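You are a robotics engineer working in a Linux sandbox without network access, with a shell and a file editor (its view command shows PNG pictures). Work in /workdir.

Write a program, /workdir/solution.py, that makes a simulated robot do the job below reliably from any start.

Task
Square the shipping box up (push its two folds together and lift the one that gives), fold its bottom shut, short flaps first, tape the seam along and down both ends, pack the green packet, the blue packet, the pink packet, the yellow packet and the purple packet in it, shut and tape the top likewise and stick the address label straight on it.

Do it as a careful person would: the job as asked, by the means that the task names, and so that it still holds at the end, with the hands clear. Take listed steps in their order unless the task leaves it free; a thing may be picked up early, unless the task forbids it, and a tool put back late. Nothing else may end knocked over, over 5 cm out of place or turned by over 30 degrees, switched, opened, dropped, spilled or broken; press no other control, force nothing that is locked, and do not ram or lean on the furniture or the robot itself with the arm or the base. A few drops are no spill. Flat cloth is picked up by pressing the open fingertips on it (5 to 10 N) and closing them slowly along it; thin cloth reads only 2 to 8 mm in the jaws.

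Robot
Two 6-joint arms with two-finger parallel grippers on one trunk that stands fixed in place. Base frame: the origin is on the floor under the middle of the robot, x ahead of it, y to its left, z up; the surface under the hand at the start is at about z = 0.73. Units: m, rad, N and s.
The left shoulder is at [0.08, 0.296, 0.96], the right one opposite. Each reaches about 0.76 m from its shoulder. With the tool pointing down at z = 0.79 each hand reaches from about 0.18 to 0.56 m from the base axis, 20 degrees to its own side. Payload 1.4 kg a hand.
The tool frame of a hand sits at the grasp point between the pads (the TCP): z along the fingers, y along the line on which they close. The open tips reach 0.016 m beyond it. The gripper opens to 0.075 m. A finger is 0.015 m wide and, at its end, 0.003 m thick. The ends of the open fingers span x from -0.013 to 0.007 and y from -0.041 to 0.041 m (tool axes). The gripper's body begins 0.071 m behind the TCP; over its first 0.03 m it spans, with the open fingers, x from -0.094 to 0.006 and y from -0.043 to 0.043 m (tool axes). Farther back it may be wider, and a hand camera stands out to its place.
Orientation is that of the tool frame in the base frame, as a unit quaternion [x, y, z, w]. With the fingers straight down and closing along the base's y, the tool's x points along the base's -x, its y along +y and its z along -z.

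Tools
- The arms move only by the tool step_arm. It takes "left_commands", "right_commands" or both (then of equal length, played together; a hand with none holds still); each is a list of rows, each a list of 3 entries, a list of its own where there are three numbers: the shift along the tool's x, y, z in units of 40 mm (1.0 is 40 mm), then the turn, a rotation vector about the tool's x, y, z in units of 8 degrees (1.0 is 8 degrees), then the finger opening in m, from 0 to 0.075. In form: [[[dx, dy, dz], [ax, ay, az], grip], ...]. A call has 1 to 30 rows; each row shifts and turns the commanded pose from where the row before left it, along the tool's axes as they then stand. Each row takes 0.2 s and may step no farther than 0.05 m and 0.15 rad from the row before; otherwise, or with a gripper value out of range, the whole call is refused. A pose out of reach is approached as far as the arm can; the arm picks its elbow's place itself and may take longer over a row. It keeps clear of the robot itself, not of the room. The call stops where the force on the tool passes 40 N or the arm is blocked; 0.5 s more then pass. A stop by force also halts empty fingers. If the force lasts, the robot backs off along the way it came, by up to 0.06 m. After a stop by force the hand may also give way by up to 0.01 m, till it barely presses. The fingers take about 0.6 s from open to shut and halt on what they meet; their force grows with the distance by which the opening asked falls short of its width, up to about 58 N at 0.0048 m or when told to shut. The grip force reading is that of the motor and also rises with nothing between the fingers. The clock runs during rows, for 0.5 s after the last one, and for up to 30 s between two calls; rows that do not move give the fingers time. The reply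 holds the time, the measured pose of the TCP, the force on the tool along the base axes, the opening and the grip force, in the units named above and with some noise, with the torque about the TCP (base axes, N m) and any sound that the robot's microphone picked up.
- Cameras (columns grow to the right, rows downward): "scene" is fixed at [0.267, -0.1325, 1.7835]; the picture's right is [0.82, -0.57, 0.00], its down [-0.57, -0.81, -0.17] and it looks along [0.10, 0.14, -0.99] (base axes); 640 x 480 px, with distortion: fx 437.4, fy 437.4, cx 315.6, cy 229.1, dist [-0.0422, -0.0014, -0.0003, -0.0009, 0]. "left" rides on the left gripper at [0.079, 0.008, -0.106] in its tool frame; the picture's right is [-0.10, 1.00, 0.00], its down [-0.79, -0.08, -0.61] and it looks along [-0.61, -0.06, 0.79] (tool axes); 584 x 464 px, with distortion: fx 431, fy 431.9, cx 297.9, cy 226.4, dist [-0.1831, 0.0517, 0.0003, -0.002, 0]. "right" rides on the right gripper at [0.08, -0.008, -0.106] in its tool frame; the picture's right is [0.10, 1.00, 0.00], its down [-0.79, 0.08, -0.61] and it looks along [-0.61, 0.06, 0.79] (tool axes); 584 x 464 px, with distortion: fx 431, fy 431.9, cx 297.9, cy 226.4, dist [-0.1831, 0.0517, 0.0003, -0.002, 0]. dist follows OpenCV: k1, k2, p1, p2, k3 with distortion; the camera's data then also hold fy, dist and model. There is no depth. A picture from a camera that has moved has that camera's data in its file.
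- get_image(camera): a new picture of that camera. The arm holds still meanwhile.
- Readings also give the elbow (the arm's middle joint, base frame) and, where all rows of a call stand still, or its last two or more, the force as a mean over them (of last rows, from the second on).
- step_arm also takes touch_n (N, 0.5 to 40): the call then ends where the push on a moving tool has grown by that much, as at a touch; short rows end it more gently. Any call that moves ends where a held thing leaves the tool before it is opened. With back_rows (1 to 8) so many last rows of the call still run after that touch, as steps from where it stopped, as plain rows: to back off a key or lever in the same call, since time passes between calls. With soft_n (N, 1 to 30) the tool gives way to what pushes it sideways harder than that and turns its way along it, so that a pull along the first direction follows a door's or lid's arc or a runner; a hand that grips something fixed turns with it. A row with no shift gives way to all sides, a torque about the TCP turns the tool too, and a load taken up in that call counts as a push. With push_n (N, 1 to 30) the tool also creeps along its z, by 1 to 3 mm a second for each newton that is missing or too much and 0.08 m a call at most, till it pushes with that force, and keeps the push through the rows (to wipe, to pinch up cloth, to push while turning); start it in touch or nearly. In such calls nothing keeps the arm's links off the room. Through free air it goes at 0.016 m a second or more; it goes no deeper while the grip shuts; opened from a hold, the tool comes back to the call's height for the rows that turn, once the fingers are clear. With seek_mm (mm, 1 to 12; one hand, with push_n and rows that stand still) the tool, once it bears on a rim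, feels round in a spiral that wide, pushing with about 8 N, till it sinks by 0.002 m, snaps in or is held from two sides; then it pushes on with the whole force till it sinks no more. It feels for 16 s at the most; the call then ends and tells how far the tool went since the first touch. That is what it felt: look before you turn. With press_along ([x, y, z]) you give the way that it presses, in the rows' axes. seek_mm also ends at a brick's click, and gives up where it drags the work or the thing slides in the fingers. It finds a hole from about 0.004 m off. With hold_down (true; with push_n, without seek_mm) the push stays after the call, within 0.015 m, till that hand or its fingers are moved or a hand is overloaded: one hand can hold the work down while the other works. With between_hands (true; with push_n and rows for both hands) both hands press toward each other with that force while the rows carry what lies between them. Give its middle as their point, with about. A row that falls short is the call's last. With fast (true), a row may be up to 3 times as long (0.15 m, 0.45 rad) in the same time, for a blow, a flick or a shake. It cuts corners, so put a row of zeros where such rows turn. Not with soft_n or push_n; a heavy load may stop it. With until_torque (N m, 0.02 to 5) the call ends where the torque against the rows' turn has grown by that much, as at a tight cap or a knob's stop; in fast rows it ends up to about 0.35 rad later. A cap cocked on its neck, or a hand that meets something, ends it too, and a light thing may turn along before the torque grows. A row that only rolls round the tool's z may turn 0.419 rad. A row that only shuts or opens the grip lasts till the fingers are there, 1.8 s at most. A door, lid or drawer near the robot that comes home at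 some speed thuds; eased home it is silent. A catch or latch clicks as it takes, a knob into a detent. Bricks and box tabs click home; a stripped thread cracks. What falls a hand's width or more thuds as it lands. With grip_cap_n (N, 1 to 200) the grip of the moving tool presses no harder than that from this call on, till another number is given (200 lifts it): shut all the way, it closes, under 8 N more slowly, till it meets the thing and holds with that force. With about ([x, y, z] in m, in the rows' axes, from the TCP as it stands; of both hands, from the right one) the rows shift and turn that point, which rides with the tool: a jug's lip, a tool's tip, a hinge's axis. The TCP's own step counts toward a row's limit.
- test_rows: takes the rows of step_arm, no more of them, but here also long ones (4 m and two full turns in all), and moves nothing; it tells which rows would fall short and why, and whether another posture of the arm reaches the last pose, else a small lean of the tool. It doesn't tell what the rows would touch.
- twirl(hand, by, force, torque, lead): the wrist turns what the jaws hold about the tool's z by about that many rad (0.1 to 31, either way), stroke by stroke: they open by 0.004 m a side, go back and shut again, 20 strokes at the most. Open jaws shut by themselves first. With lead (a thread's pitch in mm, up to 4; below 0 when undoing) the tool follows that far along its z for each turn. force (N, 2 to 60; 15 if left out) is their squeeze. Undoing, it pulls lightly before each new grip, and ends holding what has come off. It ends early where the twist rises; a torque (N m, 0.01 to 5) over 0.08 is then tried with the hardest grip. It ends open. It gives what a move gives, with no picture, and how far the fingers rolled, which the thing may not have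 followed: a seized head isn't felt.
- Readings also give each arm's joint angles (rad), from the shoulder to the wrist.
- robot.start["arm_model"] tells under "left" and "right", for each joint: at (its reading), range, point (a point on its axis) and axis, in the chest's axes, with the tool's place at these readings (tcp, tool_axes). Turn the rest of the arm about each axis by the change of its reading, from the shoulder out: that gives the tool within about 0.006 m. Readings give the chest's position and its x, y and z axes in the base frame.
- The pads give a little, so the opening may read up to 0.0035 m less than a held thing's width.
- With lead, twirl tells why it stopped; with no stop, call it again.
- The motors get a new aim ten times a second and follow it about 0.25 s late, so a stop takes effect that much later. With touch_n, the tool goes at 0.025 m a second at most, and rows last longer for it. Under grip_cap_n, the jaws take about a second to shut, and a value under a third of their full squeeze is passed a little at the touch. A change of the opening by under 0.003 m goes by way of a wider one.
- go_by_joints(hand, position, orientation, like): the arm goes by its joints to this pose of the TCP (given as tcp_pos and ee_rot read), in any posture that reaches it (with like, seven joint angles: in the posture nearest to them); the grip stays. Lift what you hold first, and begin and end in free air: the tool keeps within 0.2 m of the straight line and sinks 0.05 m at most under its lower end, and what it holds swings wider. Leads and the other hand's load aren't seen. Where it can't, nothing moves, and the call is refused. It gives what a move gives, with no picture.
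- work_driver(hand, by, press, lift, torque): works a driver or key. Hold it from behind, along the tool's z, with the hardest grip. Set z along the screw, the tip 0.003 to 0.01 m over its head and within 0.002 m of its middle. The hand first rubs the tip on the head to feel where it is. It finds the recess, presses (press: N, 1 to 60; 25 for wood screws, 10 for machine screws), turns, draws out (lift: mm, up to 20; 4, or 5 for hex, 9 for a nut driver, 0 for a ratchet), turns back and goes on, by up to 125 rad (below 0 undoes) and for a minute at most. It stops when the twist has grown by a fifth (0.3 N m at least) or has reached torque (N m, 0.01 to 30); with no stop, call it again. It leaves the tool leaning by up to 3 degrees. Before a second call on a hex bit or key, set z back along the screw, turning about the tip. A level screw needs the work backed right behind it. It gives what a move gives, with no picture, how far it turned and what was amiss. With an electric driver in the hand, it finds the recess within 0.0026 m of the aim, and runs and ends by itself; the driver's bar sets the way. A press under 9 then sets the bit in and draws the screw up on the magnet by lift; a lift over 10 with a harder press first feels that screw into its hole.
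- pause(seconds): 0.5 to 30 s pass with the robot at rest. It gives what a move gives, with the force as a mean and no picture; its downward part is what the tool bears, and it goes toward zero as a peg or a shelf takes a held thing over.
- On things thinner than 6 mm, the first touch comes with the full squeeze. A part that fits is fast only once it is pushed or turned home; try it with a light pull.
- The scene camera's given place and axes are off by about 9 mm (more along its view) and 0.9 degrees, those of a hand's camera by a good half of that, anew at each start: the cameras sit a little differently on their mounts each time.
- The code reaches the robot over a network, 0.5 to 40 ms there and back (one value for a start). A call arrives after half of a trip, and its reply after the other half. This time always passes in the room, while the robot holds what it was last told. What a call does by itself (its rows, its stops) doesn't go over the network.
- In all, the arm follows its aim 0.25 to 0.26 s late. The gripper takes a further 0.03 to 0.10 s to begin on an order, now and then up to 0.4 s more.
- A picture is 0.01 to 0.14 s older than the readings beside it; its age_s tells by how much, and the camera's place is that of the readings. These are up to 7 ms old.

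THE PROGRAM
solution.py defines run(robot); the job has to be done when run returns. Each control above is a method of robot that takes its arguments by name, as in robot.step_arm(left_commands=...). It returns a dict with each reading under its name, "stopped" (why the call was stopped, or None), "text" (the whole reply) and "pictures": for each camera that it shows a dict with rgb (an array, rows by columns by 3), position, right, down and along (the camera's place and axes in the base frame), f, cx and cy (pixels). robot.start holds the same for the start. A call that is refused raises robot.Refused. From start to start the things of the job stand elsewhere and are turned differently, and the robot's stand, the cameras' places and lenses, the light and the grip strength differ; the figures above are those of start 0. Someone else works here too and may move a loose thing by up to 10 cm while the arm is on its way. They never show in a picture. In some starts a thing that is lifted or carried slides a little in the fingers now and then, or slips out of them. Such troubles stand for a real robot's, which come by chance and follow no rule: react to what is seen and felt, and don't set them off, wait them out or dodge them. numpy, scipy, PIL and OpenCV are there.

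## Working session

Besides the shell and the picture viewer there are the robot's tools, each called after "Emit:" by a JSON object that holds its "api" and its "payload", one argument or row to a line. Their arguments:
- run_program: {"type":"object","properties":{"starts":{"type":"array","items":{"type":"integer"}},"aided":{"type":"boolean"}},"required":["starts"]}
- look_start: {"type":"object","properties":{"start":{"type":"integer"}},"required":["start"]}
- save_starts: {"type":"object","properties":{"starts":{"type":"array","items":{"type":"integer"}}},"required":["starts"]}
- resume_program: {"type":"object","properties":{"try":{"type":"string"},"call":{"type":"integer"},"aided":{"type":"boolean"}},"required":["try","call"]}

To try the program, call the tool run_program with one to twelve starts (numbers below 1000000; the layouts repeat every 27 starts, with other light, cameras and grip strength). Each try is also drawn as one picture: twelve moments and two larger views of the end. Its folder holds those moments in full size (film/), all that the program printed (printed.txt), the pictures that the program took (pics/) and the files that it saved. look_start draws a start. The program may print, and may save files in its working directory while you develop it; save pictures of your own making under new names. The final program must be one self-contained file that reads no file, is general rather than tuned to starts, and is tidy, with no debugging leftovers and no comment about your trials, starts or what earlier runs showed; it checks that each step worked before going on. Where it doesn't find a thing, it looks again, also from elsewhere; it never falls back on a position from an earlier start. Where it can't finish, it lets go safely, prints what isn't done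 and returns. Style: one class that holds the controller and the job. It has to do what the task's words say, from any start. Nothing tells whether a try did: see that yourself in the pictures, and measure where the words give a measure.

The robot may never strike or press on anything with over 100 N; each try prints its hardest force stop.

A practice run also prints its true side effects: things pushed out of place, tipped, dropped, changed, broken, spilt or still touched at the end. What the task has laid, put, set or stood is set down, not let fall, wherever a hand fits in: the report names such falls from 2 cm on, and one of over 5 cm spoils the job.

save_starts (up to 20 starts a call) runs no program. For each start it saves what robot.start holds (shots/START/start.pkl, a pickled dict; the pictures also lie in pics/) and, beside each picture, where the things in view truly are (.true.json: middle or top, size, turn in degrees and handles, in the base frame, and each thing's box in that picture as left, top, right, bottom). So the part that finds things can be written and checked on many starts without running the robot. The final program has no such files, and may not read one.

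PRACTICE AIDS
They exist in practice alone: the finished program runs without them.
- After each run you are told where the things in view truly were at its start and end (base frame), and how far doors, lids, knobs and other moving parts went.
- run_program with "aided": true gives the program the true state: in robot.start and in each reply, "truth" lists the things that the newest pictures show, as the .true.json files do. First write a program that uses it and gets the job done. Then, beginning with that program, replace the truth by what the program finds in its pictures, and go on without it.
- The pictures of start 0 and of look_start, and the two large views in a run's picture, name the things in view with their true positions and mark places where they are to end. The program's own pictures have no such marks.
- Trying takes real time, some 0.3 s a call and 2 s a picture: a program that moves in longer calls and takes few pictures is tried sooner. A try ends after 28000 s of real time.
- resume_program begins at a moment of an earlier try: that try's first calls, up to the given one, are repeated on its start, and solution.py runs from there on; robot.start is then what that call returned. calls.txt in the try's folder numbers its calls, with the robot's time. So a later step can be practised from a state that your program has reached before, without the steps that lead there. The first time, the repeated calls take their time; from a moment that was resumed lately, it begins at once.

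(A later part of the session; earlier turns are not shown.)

```bash
cd /workdir; cat src/00_head.py src/10_arm.py src/20_move.py
```

```text
"""Square up, tape, pack, close and label a shipping box with two soft six-joint arms."""
from collections import namedtuple
from contextlib import contextmanager, suppress
from functools import lru_cache, partial

import cv2
import numpy as np
from scipy.spatial.distance import cdist
from scipy.spatial.transform import Rotation

HANDS = ("left", "right")
SIDE = {"left": 1.0, "right": -1.0}
OTHER = {"left": "right", "right": "left"}
JOINTS = [0, 1, 3, 4, 5, 6]
X, Y, Z = np.eye(3)
CORNERS = np.array([(u, v, w) for u in (-1, 1) for v in (-1, 1) for w in (-1, 1)], float)
OPEN = 0.075
TABLE = 0.73
ARM_ROOT, SHOULDER = np.array([0.06, 0.3, 0.0]), 0.02  # the left arm's upright axis from the chest; the shoulder from it
LINKS = np.array([[0.0, 0.0, 0.264], [-0.06, 0.0, 0.245], [0.0, 0.0, 0.074]])  # of an arm that points straight up
WRIST_TO_TCP = np.array([0.044, 0.0, 0.1662])
FINGER = np.array([(0.012, -0.0045, 0.02), (0.012, 0.0105, 0.02), (-0.02, -0.0045, 0.02), (0.012, 0.0245, -0.06),
                   (-0.07, -0.0045, -0.07), (0.012, -0.0045, -0.07), (-0.07, 0.0525, -0.07)])  # a hull round a shut finger
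STIFFNESS = np.array([80.0, 80.0, 80.0, 10.0, 10.0, 10.0])  # N m per rad
MOST_STRAIN = 0.465  # rad by which the aim may be turned beyond the hand
MOST_LAG = 0.08  # how far the aim may stay beyond the hand before the arm counts as blocked
FRICTION = np.array([0.005, 0.012, 0.0125, 0.009, 0.008, 0.007])  # rad by which a joint trails its aim

# Postures (joint readings, the same for both arms): out of the way, and a tour that shows every joint's offset.
PARK = np.array([-0.45, -0.5, 1.9, 1.1, 1.57, 0.0])
TOUR = np.array([[0.0, -0.5, 1.9, 1.2, 1.5, -1.7], [0.7, -0.1, 2.4, 0.1, 2.2, -1.7], [0.9, 0.7, 1.2, 1.1, 2.3, -1.8],
                 [0.7, 0.7, 1.1, 0.9, 1.4, -1.3], [-0.1, 0.7, 1.4, 1.2, 0.8, -0.1], [0.4, 0.0, 2.3, 0.0, 0.8, 1.8],
                 [-0.1, 0.5, 1.4, 1.4, 0.8, 1.8], [0.9, 0.5, 1.1, 1.3, 1.8, 1.6], [0.3, 0.0, 1.7, 1.3, 1.5, 0.3]])

# A waypoint: the TCP, the tool's axes, the opening (None keeps it) and the force (and torque) to push with.
Way = namedtuple("Way", "place rot opening push", defaults=(None, (0.0, 0.0, 0.0)))

# The outcome of a search: how roomy the best route is, the route, its joint readings and its parameters.
Choice = namedtuple("Choice", "score route path values")

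# The outcome of a look: whether the thing was recognised, how well, what share of it is in sight, and its pose.
Sighting = namedtuple("Sighting", "sure merit seen pose")

# The box. Its axes run along the seam, from the front wall to the back wall, and from the bottom to the top.
# Walls are in the order left, right, front, back; flaps[0] are the bottom's angles (0 open, 90 shut), flaps[1] the top's.
Box = namedtuple("Box", "centre rot skew flaps")
LENGTH, WIDTH, CARD, FLAP = 0.24, 0.17, 0.0035, 0.086
END = LENGTH / 2 + CARD
SHORT, LONG = (0, 1), (2, 3)
HALF_HEIGHT = np.array([0.047, 0.047, 0.0505, 0.0505])
REACH = (0.066, 0.066, 0.071, 0.071)  # how far from its crease a flap is pushed
SPRUNG = 50  # the angle to which long flaps spring back
OVERFOLD = 144  # the angle at which the short flaps are held, so that they spring back to shut
SPREAD = 0.055  # the opening with which one hand holds both long flaps
CREASE = ([0, 16, 60, 100, 150], [0, 1.9, 2.1, 1.7, 1.1])  # a flap's angle, and its moment in N m per m of crease
SQUEEZE = 7.0  # with which both hands hold the box to roll it
ROLLING, LIFTS = np.r_[0, 0, np.linspace(0, 1, 7), 1, 1], np.r_[0, 0, [0.03] * 7, 0, 0]  # the stages of a roll
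FLOOR = TABLE + 2 * CARD

PACKETS = {"green": (0.08, 0.05, 0.032), "blue": (0.082, 0.052, 0.03), "pink": (0.068, 0.044, 0.024),
           "yellow": (0.075, 0.046, 0.028), "purple": (0.074, 0.05, 0.024)}
# The short flaps stay shut only if they are bent far down inside, so the packets lie in two layers across the box's middle.
# A slot is a place along the seam, across it and above the floor, and a turn from the seam.
SLOTS = {"green": (0.0, 0.008, 0.0, 0), "blue": (0.0, -0.055, 0.0, 0), "pink": (0.0, 0.002, 0.0, 0),
         "yellow": (0.0, 0.041, 0.032, 90), "purple": (0.0, -0.041, 0.03, 90)}
# The hand can't set packets down at the long walls, so it pushes them there by opening its fingers beside them.
# The fingertips' steps are given as a place across the seam, a height and an opening.
SHOVES = {"green": ((-0.03, 0.05, 0.0), (-0.03, 0.017, 0.0), (-0.015, 0.017, 0.03), (-0.008, 0.017, OPEN), (-0.008, 0.05, 0.06)),
          "blue": ((0.004, 0.05, 0.0), (0.004, 0.017, 0.0), (0.002, 0.017, 0.03), (0.0, 0.017, 0.06), (0.0, 0.05, 0.05))}
NAMES = {name: name + " packet" for name in PACKETS} | {"box": "box", "gun": "tape gun", "label": "label"}
BITE = 0.014  # how far below a packet's top the fingertips go

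LABEL = np.array([0.114, 0.076])
PINCH = 0.015  # how much of the label's end the fingers take

# The tape gun lying on its side: x to its nose, z up, from the middle of its outline.
ROLLER, ROLLER_RADIUS = np.array([0.139, -0.051, 0.0]), 0.012
ROLL, ROLL_RADIUS = np.array([0.035, 0.008, 0.0]), 0.054
HANDLE = np.array([-0.055, -0.0175, -0.019])  # where the fingertips go
LEANS = {False: (15, 45), True: (-15, 30)}  # with which the hand clears the roll, in a forward grasp and a backward one
BACKWARD_LEAN = 8.0
TAILS = (0.055, 0.047)  # how far the bottom's tape and the top's go down the end walls
WALL_PRESS, TOP_PRESS = 4.7, 6.0  # enough to stick the tape, too little to twist the gun in the jaws
LAST_TILT, CUT_TILT = -52.0, -28.0  # on the far wall the blade stands clear at the first and bites at the second
GUN_MASS, GUN_BALANCE, GUN_HEIGHT = 0.47, np.array([-0.01, -0.005, 0.0]), 0.029

# The palest colours that count fully, as the logarithms of red and of blue over green, against the table's grey.
HUES = {"green": (-0.24, -0.19), "blue": (-0.15, 0.13), "pink": (0.16, 0.057), "yellow": (0.05, -0.36), "purple": (0.06, 0.11),
        "box": (0.11, -0.19), "gun": (0.5, -0.075)}
CELL = 0.003  # of a plan: a picture as it falls on a level plane, rows along x and columns along y
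PLAN_X, PLAN_Y = np.arange(0.05, 0.95, CELL), np.arange(-0.45, 0.85, CELL)

# Solid things are blocks: a centre, axes and half sizes. A loose thing has them in its own frame, whose origin
# is so high, and is known by the outline of its coloured parts.
UPRIGHT = np.eye(3)
FIXED = [(np.array([0.5, 0.0, TABLE - 0.5]), UPRIGHT, np.array([2.0, 2.0, 0.5])),
         (np.array([0.055, 0.0, 0.85]), UPRIGHT, np.array([0.115, 0.41, 0.04]))]
HEIGHTS = {name: TABLE + size[2] / 2 for name, size in PACKETS.items()} | {"gun": TABLE + GUN_HEIGHT, "label": TABLE + 0.075}
SOLIDS = {name: [(np.zeros(3), UPRIGHT, np.array(size) / 2)] for name, size in PACKETS.items()} | {
    "label": [((0.026, 0.0, -0.0375), UPRIGHT, (0.059, 0.06, 0.0375)), ((-0.028, 0.0, -0.013), UPRIGHT, (0.029, 0.038, 0.015))],
    "gun": [((-0.093, -0.017, 0.0), UPRIGHT, (0.062, 0.012, 0.016)), (ROLL, UPRIGHT, (ROLL_RADIUS, ROLL_RADIUS, GUN_HEIGHT)),
            ((0.115, -0.03, 0.0), UPRIGHT, (0.038, 0.033, GUN_HEIGHT))]}
OUTLINES = SOLIDS | {
    "label": [(np.zeros(3), UPRIGHT, (*LABEL / 2, 0.0003))],
    "gun": [((-0.09, -0.0175, 0.0), UPRIGHT, (0.063, 0.009, 0.015))] + [
        (ROLL + Z * (GUN_HEIGHT - 0.002), Rotation.from_euler("z", yaw, degrees=True).as_matrix(), (0.0365, 0.0065, 0.001))
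        for yaw in range(0, 180, 20)]}
BERTH = 0.016  # the room that moving parts want around them
TRIES = 7  # of each step of the job


class Setback(Exception):
    """A step can't be done as things stand."""


class Halted(Setback):
    """The robot has ended a move early without touching anything."""


def unit(v):
    v = np.asarray(v, float)
    return v / np.sqrt(v @ v)


def turn(vector):
    """Rotation matrix of a rotation vector."""
    return cv2.Rodrigues(np.asarray(vector, float))[0]


def spun(axis, angles):
    """Rotation matrices about the x, y or z axis (0, 1, 2)."""
    out, i, k = np.zeros(np.shape(angles) + (3, 3)), (axis + 1) % 3, (axis + 2) % 3
    cos, sin = np.cos(angles), np.sin(angles)
    out[..., axis, axis], out[..., i, i], out[..., k, k], out[..., k, i], out[..., i, k] = 1, cos, cos, sin, -sin
    return out


def about(axis, degrees):
    return turn(unit(axis) * np.radians(degrees))


def turn_of(matrix):
    """Rotation vector of a rotation matrix."""
    return Rotation.from_matrix(matrix).as_rotvec()


def axes(z, y):
    """Tool axes with the fingers along z, closing as nearly as possible along y."""
    z = unit(z)
    y = unit(y - z * np.dot(y, z))
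    return np.array([cross(y, z), y, z]).T


def leaning(forward, leftward, spin=0.0):
    """Tool axes with the fingers down, leaning toward +x and +y and spun about the vertical by so many degrees."""
    return axes([np.tan(np.radians(forward)), np.tan(np.radians(leftward)), -1], about(Z, spin) @ Y)


def heading(v):
    return np.degrees(np.arctan2(v[1], v[0]))


def touch(point, rot, opening=None, push=(0.0, 0.0, 0.0)):
    """The waypoint that brings the fingertips to a point."""
    return Way(point - rot[:, 2] * 0.015, rot, opening, np.array(push, float))


def skew(v):
    out = np.zeros(v.shape[:-1] + (3, 3))
    out[..., 2, 1], out[..., 0, 2], out[..., 1, 0] = v[..., 0], v[..., 1], v[..., 2]
    return out - np.swapaxes(out, -1, -2)


def cross(a, b):
    return a[..., [1, 2, 0]] * b[..., [2, 0, 1]] - a[..., [2, 0, 1]] * b[..., [1, 2, 0]]


def stack(blocks):
    return tuple(np.array(part) for part in zip(*blocks))


def placed(blocks, centre, rot):
    """Blocks that are given in a thing's own frame, in the base frame."""
    return [(centre + rot @ middle, rot @ own, np.array(half)) for middle, own, half in blocks]


class BoxPacker:
    """Controller and job. Poses are true poses in a frame level with the table; joints are as the motors read them."""

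    def __init__(self, robot):
        self.robot = robot
        self.state = robot.start
        self.base = (np.array(self.state["chest axes"]).T, np.array(self.state["chest position"]))
        self.low, self.high = np.array(self.state["arm_model"]["left"]["range"])[JOINTS].T
        self.low[2] = 0.4  # short of the straight elbow
        self.offset = {hand: np.zeros(6) for hand in HANDS}
        self.aim = {hand: self.joints(hand) for hand in HANDS}
        self.goal = dict(self.aim)
        self.lead = {hand: np.zeros(6) for hand in HANDS}
        self.push = {hand: np.zeros(6) for hand in HANDS}
        self.grip = dict.fromkeys(HANDS, OPEN)
        self.adrift = set()  # arms whose aim is known only roughly
        self.sounds = []
        self.holding = dict.fromkeys(HANDS)  # the name of what a hand carries, its mass and centre, and balls on it
        self.load = dict.fromkeys(HANDS)
        self.cargo = {hand: np.zeros((0, 5)) for hand in HANDS}
        self.way_back = self.gun_hold = self.gun_home = None
        self.hold_down = None  # the waypoint at which the right hand keeps the long flaps shut
        self.veer = 0.0  # by how much the gun turns from the seam toward its far end, to stay in reach
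        self.fixed, self.edge = list(FIXED), None
        self.box, self.maybe = None, []  # the state in which the box is expected, and others in which it may be
        self.springy = False  # whether only a hand keeps the long flaps shut
        self.things, self.packed, self.lost = {}, {}, set()  # poses on the table and in the box, and names without one
        self.random = np.random.default_rng(0)
        self.roominess = np.zeros(20)  # at the waypoints of the routes last rated; the tightest is looked at first
        self.mount, self.lens, self.grey = {}, {}, {}
        for name, picture in self.state["pictures"].items():
            place = np.array(picture["position"])
            rot = Rotation.from_matrix(np.column_stack([picture[k] for k in ("right", "down", "along")])).as_matrix()
            if name in HANDS:
                tcp, tool = self.forward(name, self.joints(name))[:2]
                place, rot = tool.T @ (place - tcp), tool.T @ rot
            self.mount[name] = (place, rot)
            self.lens[name] = (np.array([[picture["f"], 0, picture["cx"]], [0, picture["fy"], picture["cy"]], [0, 0, 1]]),
                               np.array(picture["dist"], float))

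    # ---------------------------------------------------------------- kinematics (for one posture or a stack)

    def forward(self, hand, q):
        """TCP, tool axes, and a point and the direction of each joint's axis."""
        side, (chest, origin) = SIDE[hand], self.base
        plane = chest @ spun(2, -side * q[..., 0])
        links = plane[..., None, :, :] @ spun(1, np.cumsum(q[..., 1:4], -1))
        tool = links[..., 2, :, :] @ spun(0, side * (np.pi / 2 - q[..., 4])) @ spun(2, -side * q[..., 5])
        points, spins = np.zeros(q.shape + (3,)), np.empty(q.shape + (3,))
        points[..., 0, :] = origin + chest @ (ARM_ROOT * [1, side, 1])
        points[..., 1, :] = plane[..., 0] * SHOULDER
        points[..., 2:5, :] = (links @ LINKS[:, :, None])[..., 0]
        points = np.cumsum(points, -2)
        spins[..., 0, :], spins[..., 1:4, :] = -side * chest[:, 2], plane[..., None, :, 1]
        spins[..., 4, :], spins[..., 5, :] = -side * links[..., 2, :, 0], -side * tool[..., 2]
        return points[..., 5, :] + tool @ WRIST_TO_TCP, tool, points, spins

    def sag(self, hand, q):
        """How far the links lie from the motors' readings under their own weight and the load."""
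        tcp, rot, points, spins = self.forward(hand, q)
        mass, centre = self.load[hand] or (0.0, np.zeros(3))
        masses = np.array([0.0, 1.3, 0.9, 0.45, 0.35, 0.75 + mass])
        last = tcp + rot @ (0.75 * np.array([-0.035, 0, -0.095]) + mass * centre) / masses[5]
        centres = np.concatenate([(points[..., :5, :] + points[..., 1:, :]) / 2, last[..., None, :]], -2)
        beyond = np.triu(np.ones((6, 6))) * masses
        lever = beyond @ centres - beyond.sum(1)[:, None] * points
        torque = 9.81 * (spins[..., 1] * lever[..., 0] - spins[..., 0] * lever[..., 1]) * [0, 1, 1, 1, 1, 1]
        return np.radians(torque * [0, 0.04, 0.04, 0.25, 0.25, 0.25] + 0.15 * np.tanh(torque / 0.05))

    def true_joints(self, hand, q):
        return q + self.offset[hand] + self.sag(hand, q)

    def pose_at(self, hand, q):
        return self.forward(hand, self.true_joints(hand, q))[:2]

    def joints(self, hand):
        return np.array(self.state[hand + "_joint angles"])[JOINTS]

    def pose(self, hand):
        """Where the hand truly is."""
        return self.pose_at(hand, self.joints(hand))

    def target(self, hand):
        """Where the hand was last sent."""
        return self.pose_at(hand, self.goal[hand])

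    def inverse(self, hand, place, rot):
        """Elbow-up joint readings for a pose; they leave their range the more, the farther it is out of reach."""
        side, (chest, origin) = SIDE[hand], self.base
        wrist = (place - rot @ WRIST_TO_TCP - origin) @ chest - ARM_ROOT * [1, side, 1]
        yaw = np.arctan2(wrist[..., 1], wrist[..., 0])
        tool = spun(2, -yaw) @ chest.T @ rot
        pitch = np.arctan2(-tool[..., 2, 2], tool[..., 0, 2]) + np.pi / 2
        out = np.hypot(wrist[..., 0], wrist[..., 1]) - SHOULDER - LINKS[2, 2] * np.sin(pitch)
        up = wrist[..., 2] - LINKS[2, 2] * np.cos(pitch)
        upper, fore = np.linalg.norm(LINKS[:2], axis=1)
        stretch = (out ** 2 + up ** 2 - upper ** 2 - fore ** 2) / (2 * upper * fore)
        bend = np.arccos(np.clip(stretch, -1, 1)) - np.maximum(stretch - 1, 0)
        shoulder = np.arctan2(out, up) - np.arctan2(fore * np.sin(bend), upper + fore * np.cos(bend))
        elbow = bend - np.arctan2(LINKS[1, 0], LINKS[1, 2])
        q = np.stack([-side * yaw, shoulder, elbow, pitch - shoulder - elbow, np.arccos(np.clip(-side * tool[..., 1, 2], -1, 1)),
                      -side * np.arctan2(tool[..., 1, 0], tool[..., 1, 1])], -1)
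        return q - self.offset[hand] - self.sag(hand, q)

    def slack(self, q):
        """How far the joints are from the nearest end of their range."""
        return np.minimum(q - self.low, self.high - q).min()

    def posture(self, hand, place, rot):
        q = self.inverse(hand, place, rot)
        if self.slack(q) < 0.03:
            raise Setback("a pose is out of the %s arm's reach" % hand)
        return q

    # ---------------------------------------------------------------- motion

    def wrench_map(self, hand, q):
        """Joint torques per force and torque at the TCP, and the wrench that bears the hand's load."""
        tcp, rot, points, spins = self.forward(hand, q + self.offset[hand])
        mass, centre = self.load[hand] or (0.0, np.zeros(3))
        weight = 9.81 * mass * Z
        return np.hstack([cross(spins, tcp - points), spins]), np.r_[weight, cross(rot @ centre, weight)]

    def effort(self, hand, arm=np.zeros(3)):
        """The force with which the hand pushes, so far from the TCP, from how far its joints trail their aim."""
        q = self.joints(hand)
        jac, load = self.wrench_map(hand, q)
        torque = STIFFNESS * (self.aim[hand] - q - 0.7 * self.lead[hand]) - jac @ load
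        trust = 1 / (STIFFNESS * FRICTION)
        return np.linalg.lstsq((jac[:, :3] + jac[:, 3:] @ skew(arm)) * trust[:, None], torque * trust, rcond=None)[0]

    def bear_down(self, hand, way, force):
        """The waypoint with the fingertips pressing down with a force, or with as much of it as the arm can keep up."""
        jac = self.wrench_map(hand, self.inverse(hand, *way[:2]))[0][:, :3]
        push = -Z * min(force, MOST_LAG / np.linalg.norm(jac.T @ (jac[:, 2] / STIFFNESS)))
        return way._replace(push=np.r_[push, cross(way.rot[:, 2] * 0.015, push)])

    def send(self, tracks, **options):
        """Play tracks (hand -> a row each of joints, opening and push)."""
        count = max(len(track) for track in tracks.values())
        for first in range(0, count, 30):
            commands = {}
            for hand, track in tracks.items():
                place, rot = self.forward(hand, self.aim[hand])[:2]
                rows = []
                for i in range(first, min(count, first + 30)):
                    q, self.grip[hand], self.push[hand] = track[min(i, len(track) - 1)]
                    self.lead[hand] = np.clip(self.lead[hand] + 4 * (q - self.goal[hand]), -FRICTION, FRICTION)
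                    jac, load = self.wrench_map(hand, q)
                    strain = self.lead[hand] + jac @ (self.push[hand] + load) / STIFFNESS
                    strain *= min(1.0, MOST_STRAIN / (np.linalg.norm(jac[:, 3:].T @ strain) + 1e-9))
                    aim = np.clip(q + strain, self.low + 0.02, self.high - 0.02)
                    while True:
                        new_place, new_rot = self.forward(hand, aim)[:2]
                        shift, twist = rot.T @ (new_place - place), turn_of(rot.T @ new_rot)
                        if np.linalg.norm(shift) < 0.049 and np.linalg.norm(twist) < 0.148:
                            break
                        aim = aim + 0.15 * (self.aim[hand] - aim)
                    self.goal[hand], self.aim[hand] = q, aim
                    rows.append([(shift / 0.04).tolist(), (np.degrees(twist) / 8).tolist(), float(self.grip[hand])])
                    place, rot = new_place, new_rot
                commands[hand + "_commands"] = rows
            self.state = self.robot.step_arm(**commands, **options)
            self.sounds += (self.state.get("heard") or "").replace(",", " ").split()
            self.heed_stop(tracks)

    def heed_stop(self, moved):
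        """A stop takes the strain off both arms. An arm that only sags under its load may be taken for blocked."""
        stop = self.state["stopped"]
        if not stop and "out of reach" not in self.state["text"]:
            return
        near = all(np.linalg.norm(self.pose(hand)[0] - self.target(hand)[0]) < 0.04 for hand in moved)
        for hand in HANDS if stop else moved:
            jac, load = self.wrench_map(hand, self.joints(hand))
            self.goal[hand], self.aim[hand] = self.joints(hand), self.joints(hand) + jac @ load / STIFFNESS
            self.lead[hand], self.push[hand] = np.zeros(6), np.zeros(6)
            self.adrift.add(hand)
        raise Setback(stop) if stop and not ("blocked" in stop and near) else Halted(stop or "a pose is out of reach")

    def resync(self):
        """After a stop the robot's aim is known only roughly. Set it anew, and take up the hold on the flaps again."""
        for hand in sorted(self.adrift):
            place, rot = self.forward(hand, self.aim[hand])[:2]
            back = np.array(self.state["chest axes"]).T @ self.base[0].T
            place = self.state["chest position"] + back @ (place - self.base[1])
            with suppress(self.robot.Refused):
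                self.state = self.robot.go_by_joints(hand=hand, position=place.tolist(),
                                                     orientation=Rotation.from_matrix(back @ rot).as_quat().tolist(),
                                                     like=self.state[hand + "_joint angles"])
                if not self.state["stopped"]:
                    self.adrift.discard(hand)
        if self.hold_down and not self.push["right"].any():
            self.move(0.06, right=self.hold_down)

    @staticmethod
    def rows_between(a, b, speed):
        """How many rows it takes from one pose to another."""
        return max(np.linalg.norm(b[0] - a[0]) / min(0.042, speed * 0.2),
                   np.linalg.norm(turn_of(a[1].T @ b[1])) / min(0.13, speed * 0.8 + 0.03))

    def swing(self, speed=0.2, **paths):
        """Go through joint readings, or lists of them, on straight lines in joint space."""
        self.resync()
        tracks = {}
        for hand, path in paths.items():
            here, rows = self.goal[hand], []
            for there in np.reshape(path, (-1, 6)):
                shares = np.linspace(0, 1, 13)
                poses = [self.forward(hand, here + (there - here) * share) for share in shares]
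                clock = np.cumsum([0] + [self.rows_between(a, b, speed) + 1e-6 for a, b in zip(poses, poses[1:])])
                rows += [here + (there - here) * np.interp(t, clock, shares) for t in np.linspace(0, clock[-1], int(clock[-1]) + 2)[1:]]
                rows.append(there)
                here = there
            tracks[hand] = [(q, self.grip[hand], np.zeros(6)) for q in rows[:-1]]
        self.send(tracks)

    def move(self, speed=0.1, wait=0, options=None, **routes):
        """Move one hand or both on straight lines through a waypoint or a list of them."""
        routes = {hand: route if isinstance(route, list) else [route] for hand, route in routes.items()}
        here = {hand: Way(*self.target(hand), self.grip[hand], self.push[hand]) for hand in routes}
        tracks = {hand: [] for hand in routes}
        for k in range(max(len(route) for route in routes.values())):
            there, count = {}, 1
            for hand, route in routes.items():
                way = Way(*route[min(k, len(route) - 1)])
                there[hand] = way._replace(opening=here[hand].opening if way.opening is None else way.opening,
                                           push=np.r_[way.push, np.zeros(3)][:6])
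                count = max(count, self.rows_between(here[hand], way, speed),
                            np.linalg.norm((there[hand].push - here[hand].push)[:3]) / (1 + 10 * speed))
            for hand in routes:
                a, b = here[hand], there[hand]
                twist = turn_of(a.rot.T @ b.rot)
                tracks[hand] += [(self.posture(hand, a.place + (b.place - a.place) * share, a.rot @ turn(twist * share)),
                                  b.opening, a.push + (b.push - a.push) * share)
                                 for share in np.linspace(0, 1, int(np.ceil(count)) + 1)[1:]]
            here = there
        self.send({hand: track + track[-1:] * wait for hand, track in tracks.items()}, **(options or {}))

    def fingers(self, wait=3, options=None, **openings):
        self.send({hand: [(self.goal[hand], opening, self.push[hand])] * wait for hand, opening in openings.items()},
                  **(options or {}))

    def move_both(self, speed, steps):
        self.move(speed, **{hand: [step[hand] for step in steps] for hand in HANDS})

    def free_hands(self):
        return HANDS[:1] if self.hold_down else HANDS

    def tips(self, hand):
        place, rot = self.pose(hand)
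        return place + rot[:, 2] * 0.015

    def let_go(self, hand):
        """Note that a hand carries nothing any more."""
        self.holding[hand], self.load[hand], self.cargo[hand] = None, None, np.zeros((0, 5))
```

```bash
cd /workdir; cat src/25_room.py src/40_box.py src/42_find.py
```

```text
    # ---------------------------------------------------------------- clearance

    @staticmethod
    @lru_cache(maxsize=None)
    def hand_shape(opening):
        """Balls on a gripper and its camera, in the tool frame: x, y, z, radius and the room that each wants at work."""
        points = []
        for z in (0.015, 0.005, -0.005, -0.02, -0.04, -0.055):
            back = np.interp(-z, [-0.015, 0, 0.02, 0.04, 0.055], [0.006, 0.019, 0.038, 0.06, 0.092])
            thick = np.interp(-z, [-0.015, 0, 0.02, 0.04, 0.055], [0.002, 0.005, 0.012, 0.022, 0.028])
            points += [(x, s * (opening / 2 + y), z) for x in np.linspace(0.005, -back, 2 + int(back / 0.025))
                       for s in (1, -1) for y in (0, thick)]
        wide = max(0.047, opening / 2 + 0.028)
        points += [(x, y, z) for x in np.linspace(0.006, -0.094, 5) for y in np.linspace(-wide, wide, 5) for z in (-0.064, -0.09)]
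        points += [(x, y, z) for x in (0.06, 0.08, 0.1) for y in (-0.025, 0, 0.025) for z in (-0.1, -0.122, -0.145)]
        balls = [(*point, 0.0) for point in points] + [(x, 0, -0.125, 0.01) for x in (0.0, 0.02, 0.04)]
        balls = np.array(balls + [(-0.045, 0, z, 0.032) for z in (-0.11, -0.13, -0.15, -0.17, -0.2)])
        return np.c_[balls, np.minimum(BERTH, 0.17 * (0.008 - balls[:, 2]))]

    def body(self, hand, q, opening=None):
        """The balls of an arm, its gripper and its cargo in the base frame."""
        tcp, rot, points, spins = self.forward(hand, q + self.offset[hand])
        balls = np.vstack([self.hand_shape(round(self.grip[hand] if opening is None else opening, 3)), self.cargo[hand]])
        balls[:, :3] = tcp + balls[:, :3] @ rot.T
        shares, fore = np.linspace(0, 1, 7)[:, None], points[3] - points[2]
        knee = points[2] + 0.057 * fore - 0.231 * cross(spins[2], fore)
        links = np.vstack([points[1] + (points[2] - points[1]) * shares[3:], knee + (points[3] - knee) * shares, points[4],
                           (points[2] + knee) / 2 + spins[2] * [[0.025], [-0.025]]])
        motor = points[[4, 4, 3]] + SIDE[hand] * spins[4] * [[0.035], [0.07], [0.045]]
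        return np.vstack([balls, np.c_[links, np.full((len(links), 2), [0.04, BERTH])], np.c_[motor, np.full((3, 2), [0.033, BERTH])]])

    def solids(self, box=None, but=()):
        """Everything solid; the box may be given in another state."""
        box, but = box or self.box, [*but, *self.holding.values()]
        found = self.fixed + [block for name, pose in self.things.items() if name not in but for block in placed(SOLIDS[name], *pose)]
        if "box" not in but and box:
            found += self.panels(box) + [block for name, (centre, rot) in self.packed.items() if name not in but
                                         for block in placed(SOLIDS[name], box.centre + box.rot @ centre, box.rot @ rot)]
        return found

    def blocks(self, box=None, but=()):
        return stack(self.solids(box, but))

    @staticmethod
    def gaps(points, blocks):
        """Signed distance of each point from the nearest block."""
        centres, rots, halves = blocks
        normals = rots.transpose(2, 0, 1)
        beyond = np.abs(normals @ points.T - (normals * centres).sum(2, keepdims=True)) - halves.T[..., None]
        return (np.sqrt((np.maximum(beyond, 0) ** 2).sum(0)) + np.minimum(beyond.max(0), 0)).min(0)

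    def room(self, balls, blocks, other=None, at_work=True):
        """The least share of its wanted room that any ball has from blocks, and from the other arm's balls."""
        want = balls[:, 4] if at_work else np.full(len(balls), BERTH)
        share = ((self.gaps(balls[:, :3], blocks) - balls[:, 3])[want > 0] / want[want > 0]).min()
        apart = np.inf if other is None else ((cdist(balls[:, :3], other[:, :3]) - other[:, 3]).min(1) - balls[:, 3]).min()
        return np.array([share, apart / (2 * BERTH)])

    def rate(self, hand, route, scenes, others=None, floor=-np.inf):
        """How much room a route leaves, to things and to the joints' ends; the route and its joint readings."""
        path = self.inverse(hand, np.array([way.place for way in route]), np.array([way.rot for way in route]))
        score = min(1.5, self.slack(path) / 0.12)
        for k in np.argsort(self.roominess[:len(route)]):
            if score <= floor:
                break
            self.roominess[k] = self.room(self.body(hand, path[k], route[k].opening), scenes[k], others and others[k]).min()
            score = min(score, self.roominess[k])
        return score, route, path

    def clearance(self, blocks, but):
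        """The share of their wanted room that blocks on the table have from the things around them."""
        return self.gaps(self.edge_points(blocks, 0.025)[0], stack(self.solids(but=but)[1:])).min() / BERTH

    def box_room(self, states, but=()):
        """The share of its wanted room that the box has in the last of some states; on the way it may keep the room it has."""
        shares = [min(self.clearance(self.panels(box), ["box", *but]), (box.centre[0] - self.edge - 0.05) / BERTH) for box in states]
        return min(shares[-1], min(shares) + max(0.5, 1.1 - shares[0]))

    def best_of(self, judge, low, high, first=None, tries=300, enough=1.0, cost=0.0):
        """Search between low and high for the values that a judge rates highest. It may give up on values below a floor.

        Each value may have a cost per unit by which it differs from the first guess.
        """
        low, high = np.array(low, float), np.array(high, float)
        first = (low + high) / 2 if first is None else np.clip(first, low, high)
        best = []
        for i in range(tries):
            if i == 0:
                guess = first
            elif i < tries / 4:
                guess = self.random.uniform(low, high)
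            else:
                parent = best[self.random.integers(len(best) if i < 0.75 * tries else 1)].values
                guess = np.clip(parent + (high - low) * self.random.normal(0, 0.15 - 0.13 * i / tries, len(low)), low, high)
            price = np.sum(cost * np.abs(guess - first))
            floor = best[4].score + price if i > 4 else -np.inf
            if floor < enough:
                score, route, path = judge(floor, *guess)
                best = sorted(best + [Choice(min(score, enough) - price, route, path, guess)], key=lambda choice: -choice.score)[:5]
            if best[0].score >= enough:
                break
        return best[0]

    def choose(self, hand, make, low, high, scenes=None, others=None, **search):
        """The roomiest route that make() builds from values between low and high."""
        scenes = scenes or [self.blocks()] * 20
        return self.best_of(lambda floor, *values: self.rate(hand, make(*values), scenes, others, floor), low, high, **search)

    def find_spot(self, room, plan, low, high, first):
        """Values for a place of the box that has room and suits the arms: the score, the values and the routes that plan() finds."""
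        best, cost = (-np.inf, None, None), 0.5 / np.subtract(high, low)
        for count in range(10):
            wish = first + (self.random.uniform(low, high) - first) * min(1.0, count / 4)
            values = self.best_of(lambda floor, *values: (room(*values), None, None), low, high, wish, 80, cost=cost).values
            if room(*values) > best[0]:
                choices = plan(*values)
                score = min(room(*values), *(choice.score for choice in choices.values()))
                best = max(best, (score, values, choices), key=lambda found: found[0])
            if best[0] > 0.85 - 0.03 * count:
                break
        return best

    @contextmanager
    def supposing(self, box, with_gun=False):
        """For planning: take the box to be in some state, and the gun to be in the left hand."""
        kept = self.box, self.gun_hold, dict(self.holding), dict(self.load), dict(self.cargo)
        self.box = box
        if with_gun:
            self.hold_gun(*self.gun_grasp(BACKWARD_LEAN, True))
        try:
            yield
        finally:
            self.box, self.gun_hold, self.holding, self.load, self.cargo = kept

    def find_way(self, hand, goal, openings, apart):
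        """Joint readings that lead to a goal round whatever is in the way, keeping so much room from the other arm."""
        scene, other = self.blocks(), self.body(OTHER[hand], self.goal[OTHER[hand]])
        reach = np.array([1.0, 1.0, 0.9, 0.6, 0.5, 0.3])

        def room(q):
            return np.min([self.room(self.body(hand, q, gap), scene, other, False) for gap in openings], 0) / [1.5, apart]

        def nearby(q, spread):
            return np.clip(q + self.random.normal(0, spread, 6) / reach, self.low + 0.1, self.high - 0.1)

        def back_out(q):
            branch = [q]
            while room(branch[-1]).min() < 1 and len(branch) < 12:
                branch.append(max([branch[-1]] + [nearby(branch[-1], 0.012) for _ in range(25)], key=lambda q: np.minimum(room(q), 1.1).sum()))
            return branch

        trees = [[back_out(q)] for q in (self.goal[hand], goal)]
        marks = np.array(trees[0][0] + trees[1][0])
        tight = np.array([room(q) for q in marks]) - 0.1

        def free(a, b):
            count = int(np.linalg.norm((b - a) * reach) / 0.03) + 1
            for share in self.random.permutation(count) + 1:
                q = a + (b - a) * share / count
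                if (room(q) < np.minimum(1, (tight + 3.3 * np.linalg.norm((marks - q) * reach, axis=1)[:, None]).min(0))).any():
                    return False
            return True

        def length(path):
            return np.linalg.norm(np.diff(path, axis=0) * reach, axis=1).sum()

        path = trees[0][0] + trees[1][0][::-1] if free(trees[0][0][-1], trees[1][0][-1]) else None
        for i in range(3000):
            if path:
                break
            grown, far = trees[i % 2], trees[1 - i % 2]
            centre = grown[self.random.integers(len(grown))][-1] if i % 3 else (grown[0][-1] + far[0][-1]) / 2
            q = nearby(centre, self.random.uniform(0.03, 0.4))
            branch = min(grown, key=lambda branch: length([branch[-1], q]))
            if free(branch[-1], q):
                grown.append(branch + [q])
                meet = min(far, key=lambda branch: length([branch[-1], q]))
                if free(q, meet[-1]):
                    path = (grown[-1] + meet[::-1])[::1 if i % 2 == 0 else -1]
        if not path:
            raise Setback("no free way for the %s arm" % hand)
        for i in range(30 + 5 * len(path)):
            if len(path) == 2:
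                break
            k = self.random.integers(1, len(path) - 1)
            between = path[k - 1] + (path[k + 1] - path[k - 1]) * self.random.uniform()
            moved = path[k] + (between - path[k]) * self.random.uniform(0.1, 0.7) * (self.random.uniform(size=6) < 0.6)
            if free(path[k - 1], path[k + 1]):
                del path[k]
            elif length([path[k - 1], moved, path[k + 1]]) < length(path[k - 1:k + 2]) and free(path[k - 1], moved) \
                    and free(moved, path[k + 1]):
                path[k] = moved
        return path[1:]

    def travel(self, hand, goal, opening=None, speed=0.2):
        """Go to joint readings through free air. If the robot finds the way too near its other arm, take a wider one."""
        opening = self.grip[hand] if opening is None else opening
        if np.abs(goal - self.goal[hand]).max() < 1e-3 and opening == self.grip[hand]:
            return
        for apart in (1.8, 2.2, 2.8, 3.4):
            self.resync()
            path = self.find_way(hand, goal, {self.grip[hand], opening}, apart)
            self.grip[hand] = opening
            with suppress(Halted):
                return self.swing(speed, **{hand: path})
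        raise Setback("the %s arm can't get there" % hand)

    def approach(self, name, **choices):
        """Bring one hand or both to the starts of their routes, see that the thing they go for is still there, and aim anew."""
        self.check(min(choice.score for choice in choices.values()) > 0, "there is no room to get at the " + NAMES[name])
        hand, choice = next(iter(choices.items()))
        other, path = self.body(OTHER[hand], self.goal[OTHER[hand]]), choice.path[:1 if len(choices) > 1 else None]
        if min(self.room(self.body(hand, q), stack(FIXED), other)[1] for q in path) < 2.5:
            self.park(OTHER[hand])
        for hand, choice in choices.items():
            self.travel(hand, choice.path[0], choice.route[0].opening)
        before = self.pose_of(name)
        self.confirm(name, hand)
        centre, change = self.pose_of(name)[0], self.pose_of(name)[1] @ before[1].T
        for choice in choices.values():
            choice.route[:] = [way._replace(place=centre + change @ (way.place - before[0]), rot=change @ way.rot) for way in choice.route]

    @staticmethod
    def check(condition, trouble):
        if not condition:
            raise Setback(trouble)


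    # ---------------------------------------------------------------- the box's shape

    @staticmethod
    def panels(box):
        """Blocks of the four walls, the bottom's flaps and the top's. Axes: along the crease, away from it, outward."""
        lean = np.array([-np.cos(np.radians(box.skew)), np.sin(np.radians(box.skew)), 0])
        side = np.array([lean[1], -lean[0], 0])
        along, outward = np.array([lean, -lean, X, -X]), np.array([side, -side, -Y, Y])
        middle = np.array([X * LENGTH, -X * LENGTH, -lean * WIDTH, lean * WIDTH]) / 2 + outward * CARD / 2
        span = np.array([WIDTH, WIDTH, LENGTH, LENGTH]) / 2
        blocks = [(middle[i], np.column_stack([along[i], Z, outward[i]]), (span[i], HALF_HEIGHT[i], CARD / 2)) for i in range(4)]
        for end, up in enumerate((-Z, Z)):
            for i, angle in enumerate(np.radians(box.flaps[end])):
                away, face = up * np.cos(angle) - outward[i] * np.sin(angle), outward[i] * np.cos(angle) + up * np.sin(angle)
                blocks.append((middle[i] + up * HALF_HEIGHT[i] + away * FLAP / 2, np.column_stack([along[i], away, face]),
                               (span[i] - 0.003, FLAP / 2, CARD / 2)))
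        return [(box.centre + box.rot @ centre, box.rot @ rot, np.array(half)) for centre, rot, half in blocks]

    def set_on_table(self, box, lift=0.0):
        """The same box with its lowest corner on the table, or so far above it."""
        lowest = min(centre[2] - np.abs(rot[2]) @ half for centre, rot, half in self.panels(box))
        return box._replace(centre=box.centre + Z * (TABLE + lift - lowest))

    def lying_box(self, x, y, yaw, skew=2):
        """The open box on its front wall, with its bottom toward the robot."""
        return self.set_on_table(Box(np.array([x, y, 0.0]), about(Z, yaw) @ np.column_stack([Y, Z, X]), skew, np.zeros((2, 4))))

    def slid(self, x, y, swing, shares=(0, 0.25, 0.5, 0.75, 1)):
        """States of the box as it slides to a place, swinging round."""
        box = self.box
        return [box._replace(centre=box.centre + ([x, y, box.centre[2]] - box.centre) * share, rot=about(Z, swing * share) @ box.rot)
                for share in shares]

    def side_for(self, hand, pair):
        """Of two facing walls or flaps, the one on that hand's side."""
        return max(pair, key=lambda index: SIDE[hand] * self.panels(self.box)[index][0][1])

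    def upper_end(self):
        return int(self.box.rot[2, 2] > 0)

    def upper_flap(self, box, index):
        return self.panels(box)[4 + 4 * self.upper_end() + index]

    def flap_angle(self, pair):
        return self.box.flaps[self.upper_end(), pair[0]]

    def with_flaps(self, pair, angle):
        """The box with a pair of its upper flaps at an angle."""
        flaps = self.box.flaps.copy()
        flaps[self.upper_end(), pair] = angle
        return self.box._replace(flaps=flaps)

    def seam(self):
        """The middle of the box's upper face, and axes along the seam (away and to the left), across it and up."""
        along = self.box.rot[:, 0] * np.sign(self.box.rot[:, 0] @ [1, 1, 0])
        return self.box.centre + Z * (HALF_HEIGHT[2] + CARD / 2), about(Z, heading(along))

    def inside(self, along, across, height):
        middle, frame = self.seam()
        return np.r_[middle[:2], FLOOR] + frame @ [along, across, height]

    # ---------------------------------------------------------------- finding the things

    def get_bearings(self):
        """Calibrate the arms and the cameras, and find the box, the table's edge and the things on it."""
        self.fixed, self.box, self.things = list(FIXED), None, {}
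        views, points = self.calibrate()
        self.grey = {name: self.table_grey([view for view in views if view["name"] == name]) for name in self.lens}
        rot, shift = self.level(views)
        self.shift_frame(rot, shift, views)
        self.fixed.append(self.find_leaflet(points @ rot.T + shift))
        for name in ("label", "gun", *PACKETS):
            anywhere = np.array([PLAN_X.mean(), PLAN_Y.mean(), HEIGHTS[name]]), UPRIGHT
            found = self.locate(name, views[:1], anywhere, 1.0)
            found = self.locate(name, views, found.pose, 0.01, 1) if found.sure else self.locate(name, views, anywhere, 1.0)
            self.check(found.sure, "the %s isn't in sight" % NAMES[name])
            self.things[name] = found.pose
        self.gun_home, self.edge = self.things["gun"], self.find_table_edge(views[0])
        self.fixed.append((np.array([self.edge - 0.23, 0.77, 0.5]), UPRIGHT, np.array([0.2, 0.3, 0.47])))  # furniture beside the robot

    def level(self, views):
        """Find the flat box, and tilt the frame till the box lies level on the table. Returns the turn and the shift."""
        score, _, guess = self.search("box", views[0], lambda *values: self.panels(self.lying_box(*values)),
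                                      (PLAN_X.mean(), PLAN_Y.mean(), 0), range(-45, 46, 10), 0.4, self.fixed)
        box = self.lying_box(*guess)
        values, share = self.fit("box", views, lambda *values: self.panels(box._replace(
            centre=box.centre + values[:3], rot=turn(values[3:]) @ box.rot)), np.zeros(6), [0.02] * 3 + [0.05] * 3, self.fixed)
        self.check(score > 0.5 and share > 0.5, "the flat box isn't in sight")
        rot = turn(values[3:] * [-1, -1, 0])
        self.box = self.lying_box(*guess[:2] + values[:2], guess[2] + np.degrees(values[5]))
        return rot, self.box.centre - rot @ (box.centre + values[:3])

    def find_leaflet(self, points):
        """The leaflet that leans behind the work, as a wide wall through the features on it."""
        points, best = points[(points[:, 0] > self.box.centre[0] + 0.15) & (points[:, 2] > TABLE + 0.04) & (points[:, 1] > -0.12)], []
        for _ in range(300 * (len(points) > 8)):
            a, b, c = points[self.random.choice(len(points), 3, replace=False)]
            normal = unit(cross(b - a, c - a) + 1e-9)
            on = points[np.abs((points - a) @ normal) < 0.004]
            if abs(normal[0]) > 0.6 and len(on) > len(best):
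                best = on
        self.check(len(best) >= 8, "the leaflet isn't in sight")
        normal = np.linalg.svd(best - best.mean(0))[2][2]
        rot = axes(Z - normal * normal[2], Y - normal * normal[1])
        foot = best.mean(0) - rot[:, 2] * (best[:, 2].mean() - TABLE) / rot[2, 2]
        return foot + rot @ [0.003, 0, 0.17], rot, np.array([0.003, 0.33, 0.17])

    def find_table_edge(self, view):
        """How far ahead the table begins: the farthest long line with something darker on its near side."""
        known = self.in_sight(view, self.solids(), TABLE) * (self.cover(view, self.panels(self.box), TABLE) == 0)
        bright, columns = self.plan(view, self.colours(view)[..., 2], TABLE), np.flatnonzero(np.abs(PLAN_Y - 0.2) < 0.38)
        steps = np.where(np.minimum(known[3:], known[:-3]) > 0, np.minimum(bright[3:] - bright[:-3], 0.3), 0.0)
        lines = [(steps[np.round(row + slope * (columns - columns.mean())).astype(int), columns].mean(), PLAN_X[row + 2])
                 for row in range(15, int((self.box.centre[0] - PLAN_X[0]) / CELL)) for slope in np.linspace(-0.07, 0.07, 15)]
        return max([x for strength, x in lines if strength > max(0.06, 0.9 * max(lines)[0])], default=0.2)

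    def locate(self, name, views, expected, reach, searched=None):
        """Search some of the views within reach of an expected pose, or state of the box, and fit the outline in all."""
        hiders, most = self.solids(but=[name]), {"box": 30, "gun": 180}.get(name, 90) * (reach > 0.02)
        spread = [0.01, 0.01, 8, 8][:4 if name == "box" and not expected.flaps.any() and expected.skew > 20 else 3]

        def pose(x, y, yaw, skewed=0.0):
            centre, rot = np.array([x, y, expected[0][2]]), about(Z, yaw) @ expected[1]
            return self.set_on_table(Box(centre, rot, expected.skew + skewed, expected.flaps)) if name == "box" else (centre, rot)

        def shape(*values):
            return self.panels(pose(*values)) if name == "box" else placed(OUTLINES[name], *pose(*values))

        score, seen, place = max((self.search(name, view, shape, (*expected[0][:2], 0), range(-most, most + 1, 12), reach, hiders)
                                  for view in views[:searched]), key=lambda found: found[0] + 0.3 * found[1])
        values, share = self.fit(name, views, shape, [*place, 0][:len(spread)], spread, hiders)
        merit = score / max(seen, 0.25) + 2 * share
        return Sighting(seen > 0.25 and score > 0.05 * seen and share > 0.5 and merit > 1.35, merit, seen, pose(*values))

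    def pose_of(self, name):
        return self.box if name == "box" else self.things[name]

    def follow(self, name, views, tolerance):
        """Look for a thing where it is expected, then all round. Notes its pose if that is off by more than a tolerance.

        Returns the share of it that is in sight, and whether it has moved or gone.
        """
        states = [self.box, *self.maybe] if name == "box" else [self.things[name]]
        dropped = states if name == "box" else [(np.r_[states[0][0][:2], HEIGHTS[name]], states[0][1])]
        for guesses, reach in ((states, 0.01), (dropped, 0.15 if name == "box" else 0.5)):
            found = max((self.locate(name, views, guess, reach) for guess in guesses), key=lambda found: found[:2])
            if found.sure or found.seen < 0.5 and name not in self.lost:
                break
            self.lost.add(name)
        if not found.sure:
            return 0.0, name in self.lost
        self.lost.discard(name)
        turned = np.linalg.norm(turn_of(found.pose[1] @ states[0][1].T))
        off = np.linalg.norm(found.pose[0] - states[0][0]) + turned * (0.1 if name in ("box", "gun") else 0.03)
        if off > (0.012 if found.seen < 0.6 and (tolerance or name != "box") else tolerance):
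            if name == "box":
                self.box = found.pose
            else:
                self.things[name] = found.pose
        return found.seen, bool(off > 0.025)

    def survey(self, name, views, tolerance):
        """Follow a thing in some views and the others in the first. Returns its share in sight, and which have moved."""
        seen, moved = self.follow(name, views, tolerance)
        others = [other for other in ("box", *self.things) if other != name and other not in self.holding.values()]
        return seen, [name] * moved + [other for other in others if self.follow(other, views[:1], 0.007)[1] and other not in self.lost]

    def take_stock(self, name="box"):
        """Bring the poses up to date. Till the wanted thing is well in sight, the arms make way and then look for themselves."""
        for count, hand in enumerate((None, None) + self.free_hands() * 3):
            if count == 1:
                self.park()
            around = self.pose_of(name)[0] + self.random.normal(0, 0.012 * count, 3) * [1, 1, 0]
            views = [self.look("scene")] + (self.peek(hand, around) if hand else [])
            if self.survey(name, views, 0.0)[0] > (0.6 if count == 0 else 0.3):
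                self.maybe = []
                return
        raise Setback("the %s isn't in sight" % NAMES[name])

    def confirm(self, name, hand):
        """See that things are where they were; a small one is also looked at from the hand that goes for it."""
        views = [self.look(camera) for camera in (["scene"] if name == "box" else ["scene", hand])]
        moved = self.survey(name, views, 0.004 if name == "box" else 0.0)[1]
        self.check(not moved, "not where it was: " + ", ".join(moved))

    def peek(self, hand, point, nearest=0.22):
        """A picture of a point from a hand, if it finds a place from which the point shows above its fingers."""
        self.park(OTHER[hand])
        scene, (eye, lens), other = self.blocks(), self.mount[hand], self.body(OTHER[hand], self.goal[OTHER[hand]])
        ahead = heading(point - ARM_ROOT * [1, SIDE[hand], 1])

        def judge(floor, yaw, pitch, roll, distance):
            sight = about(Z, yaw) @ about(Y, 90 + pitch) @ about(Z, roll)
            place, tool = point - sight[:, 2] * distance, sight @ about(X, -13) @ lens.T
            hidden = self.first_hit(place, (point + 0.1 * (place - point))[None], scene)[0] < 1
            score, route, path = self.rate(hand, [Way(place - tool @ eye, tool, self.grip[hand])], [scene], [other], floor)
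            return score - hidden, route, path

        choice = self.best_of(judge, [ahead - 45, 35, -180, nearest], [ahead + 45, 85, 180, nearest + 0.15], enough=1.4)
        if choice.score < 0.7:
            return []
        self.travel(hand, choice.path[0])
        return [self.look(hand)]

    def park(self, *hands):
        """Move some hands, or both, out of the way, unless they are holding the flaps."""
        for hand in sorted(set(hands or HANDS) & set(self.free_hands()), key=lambda hand: -self.pose(hand)[0][2]):
            self.travel(hand, PARK)
```

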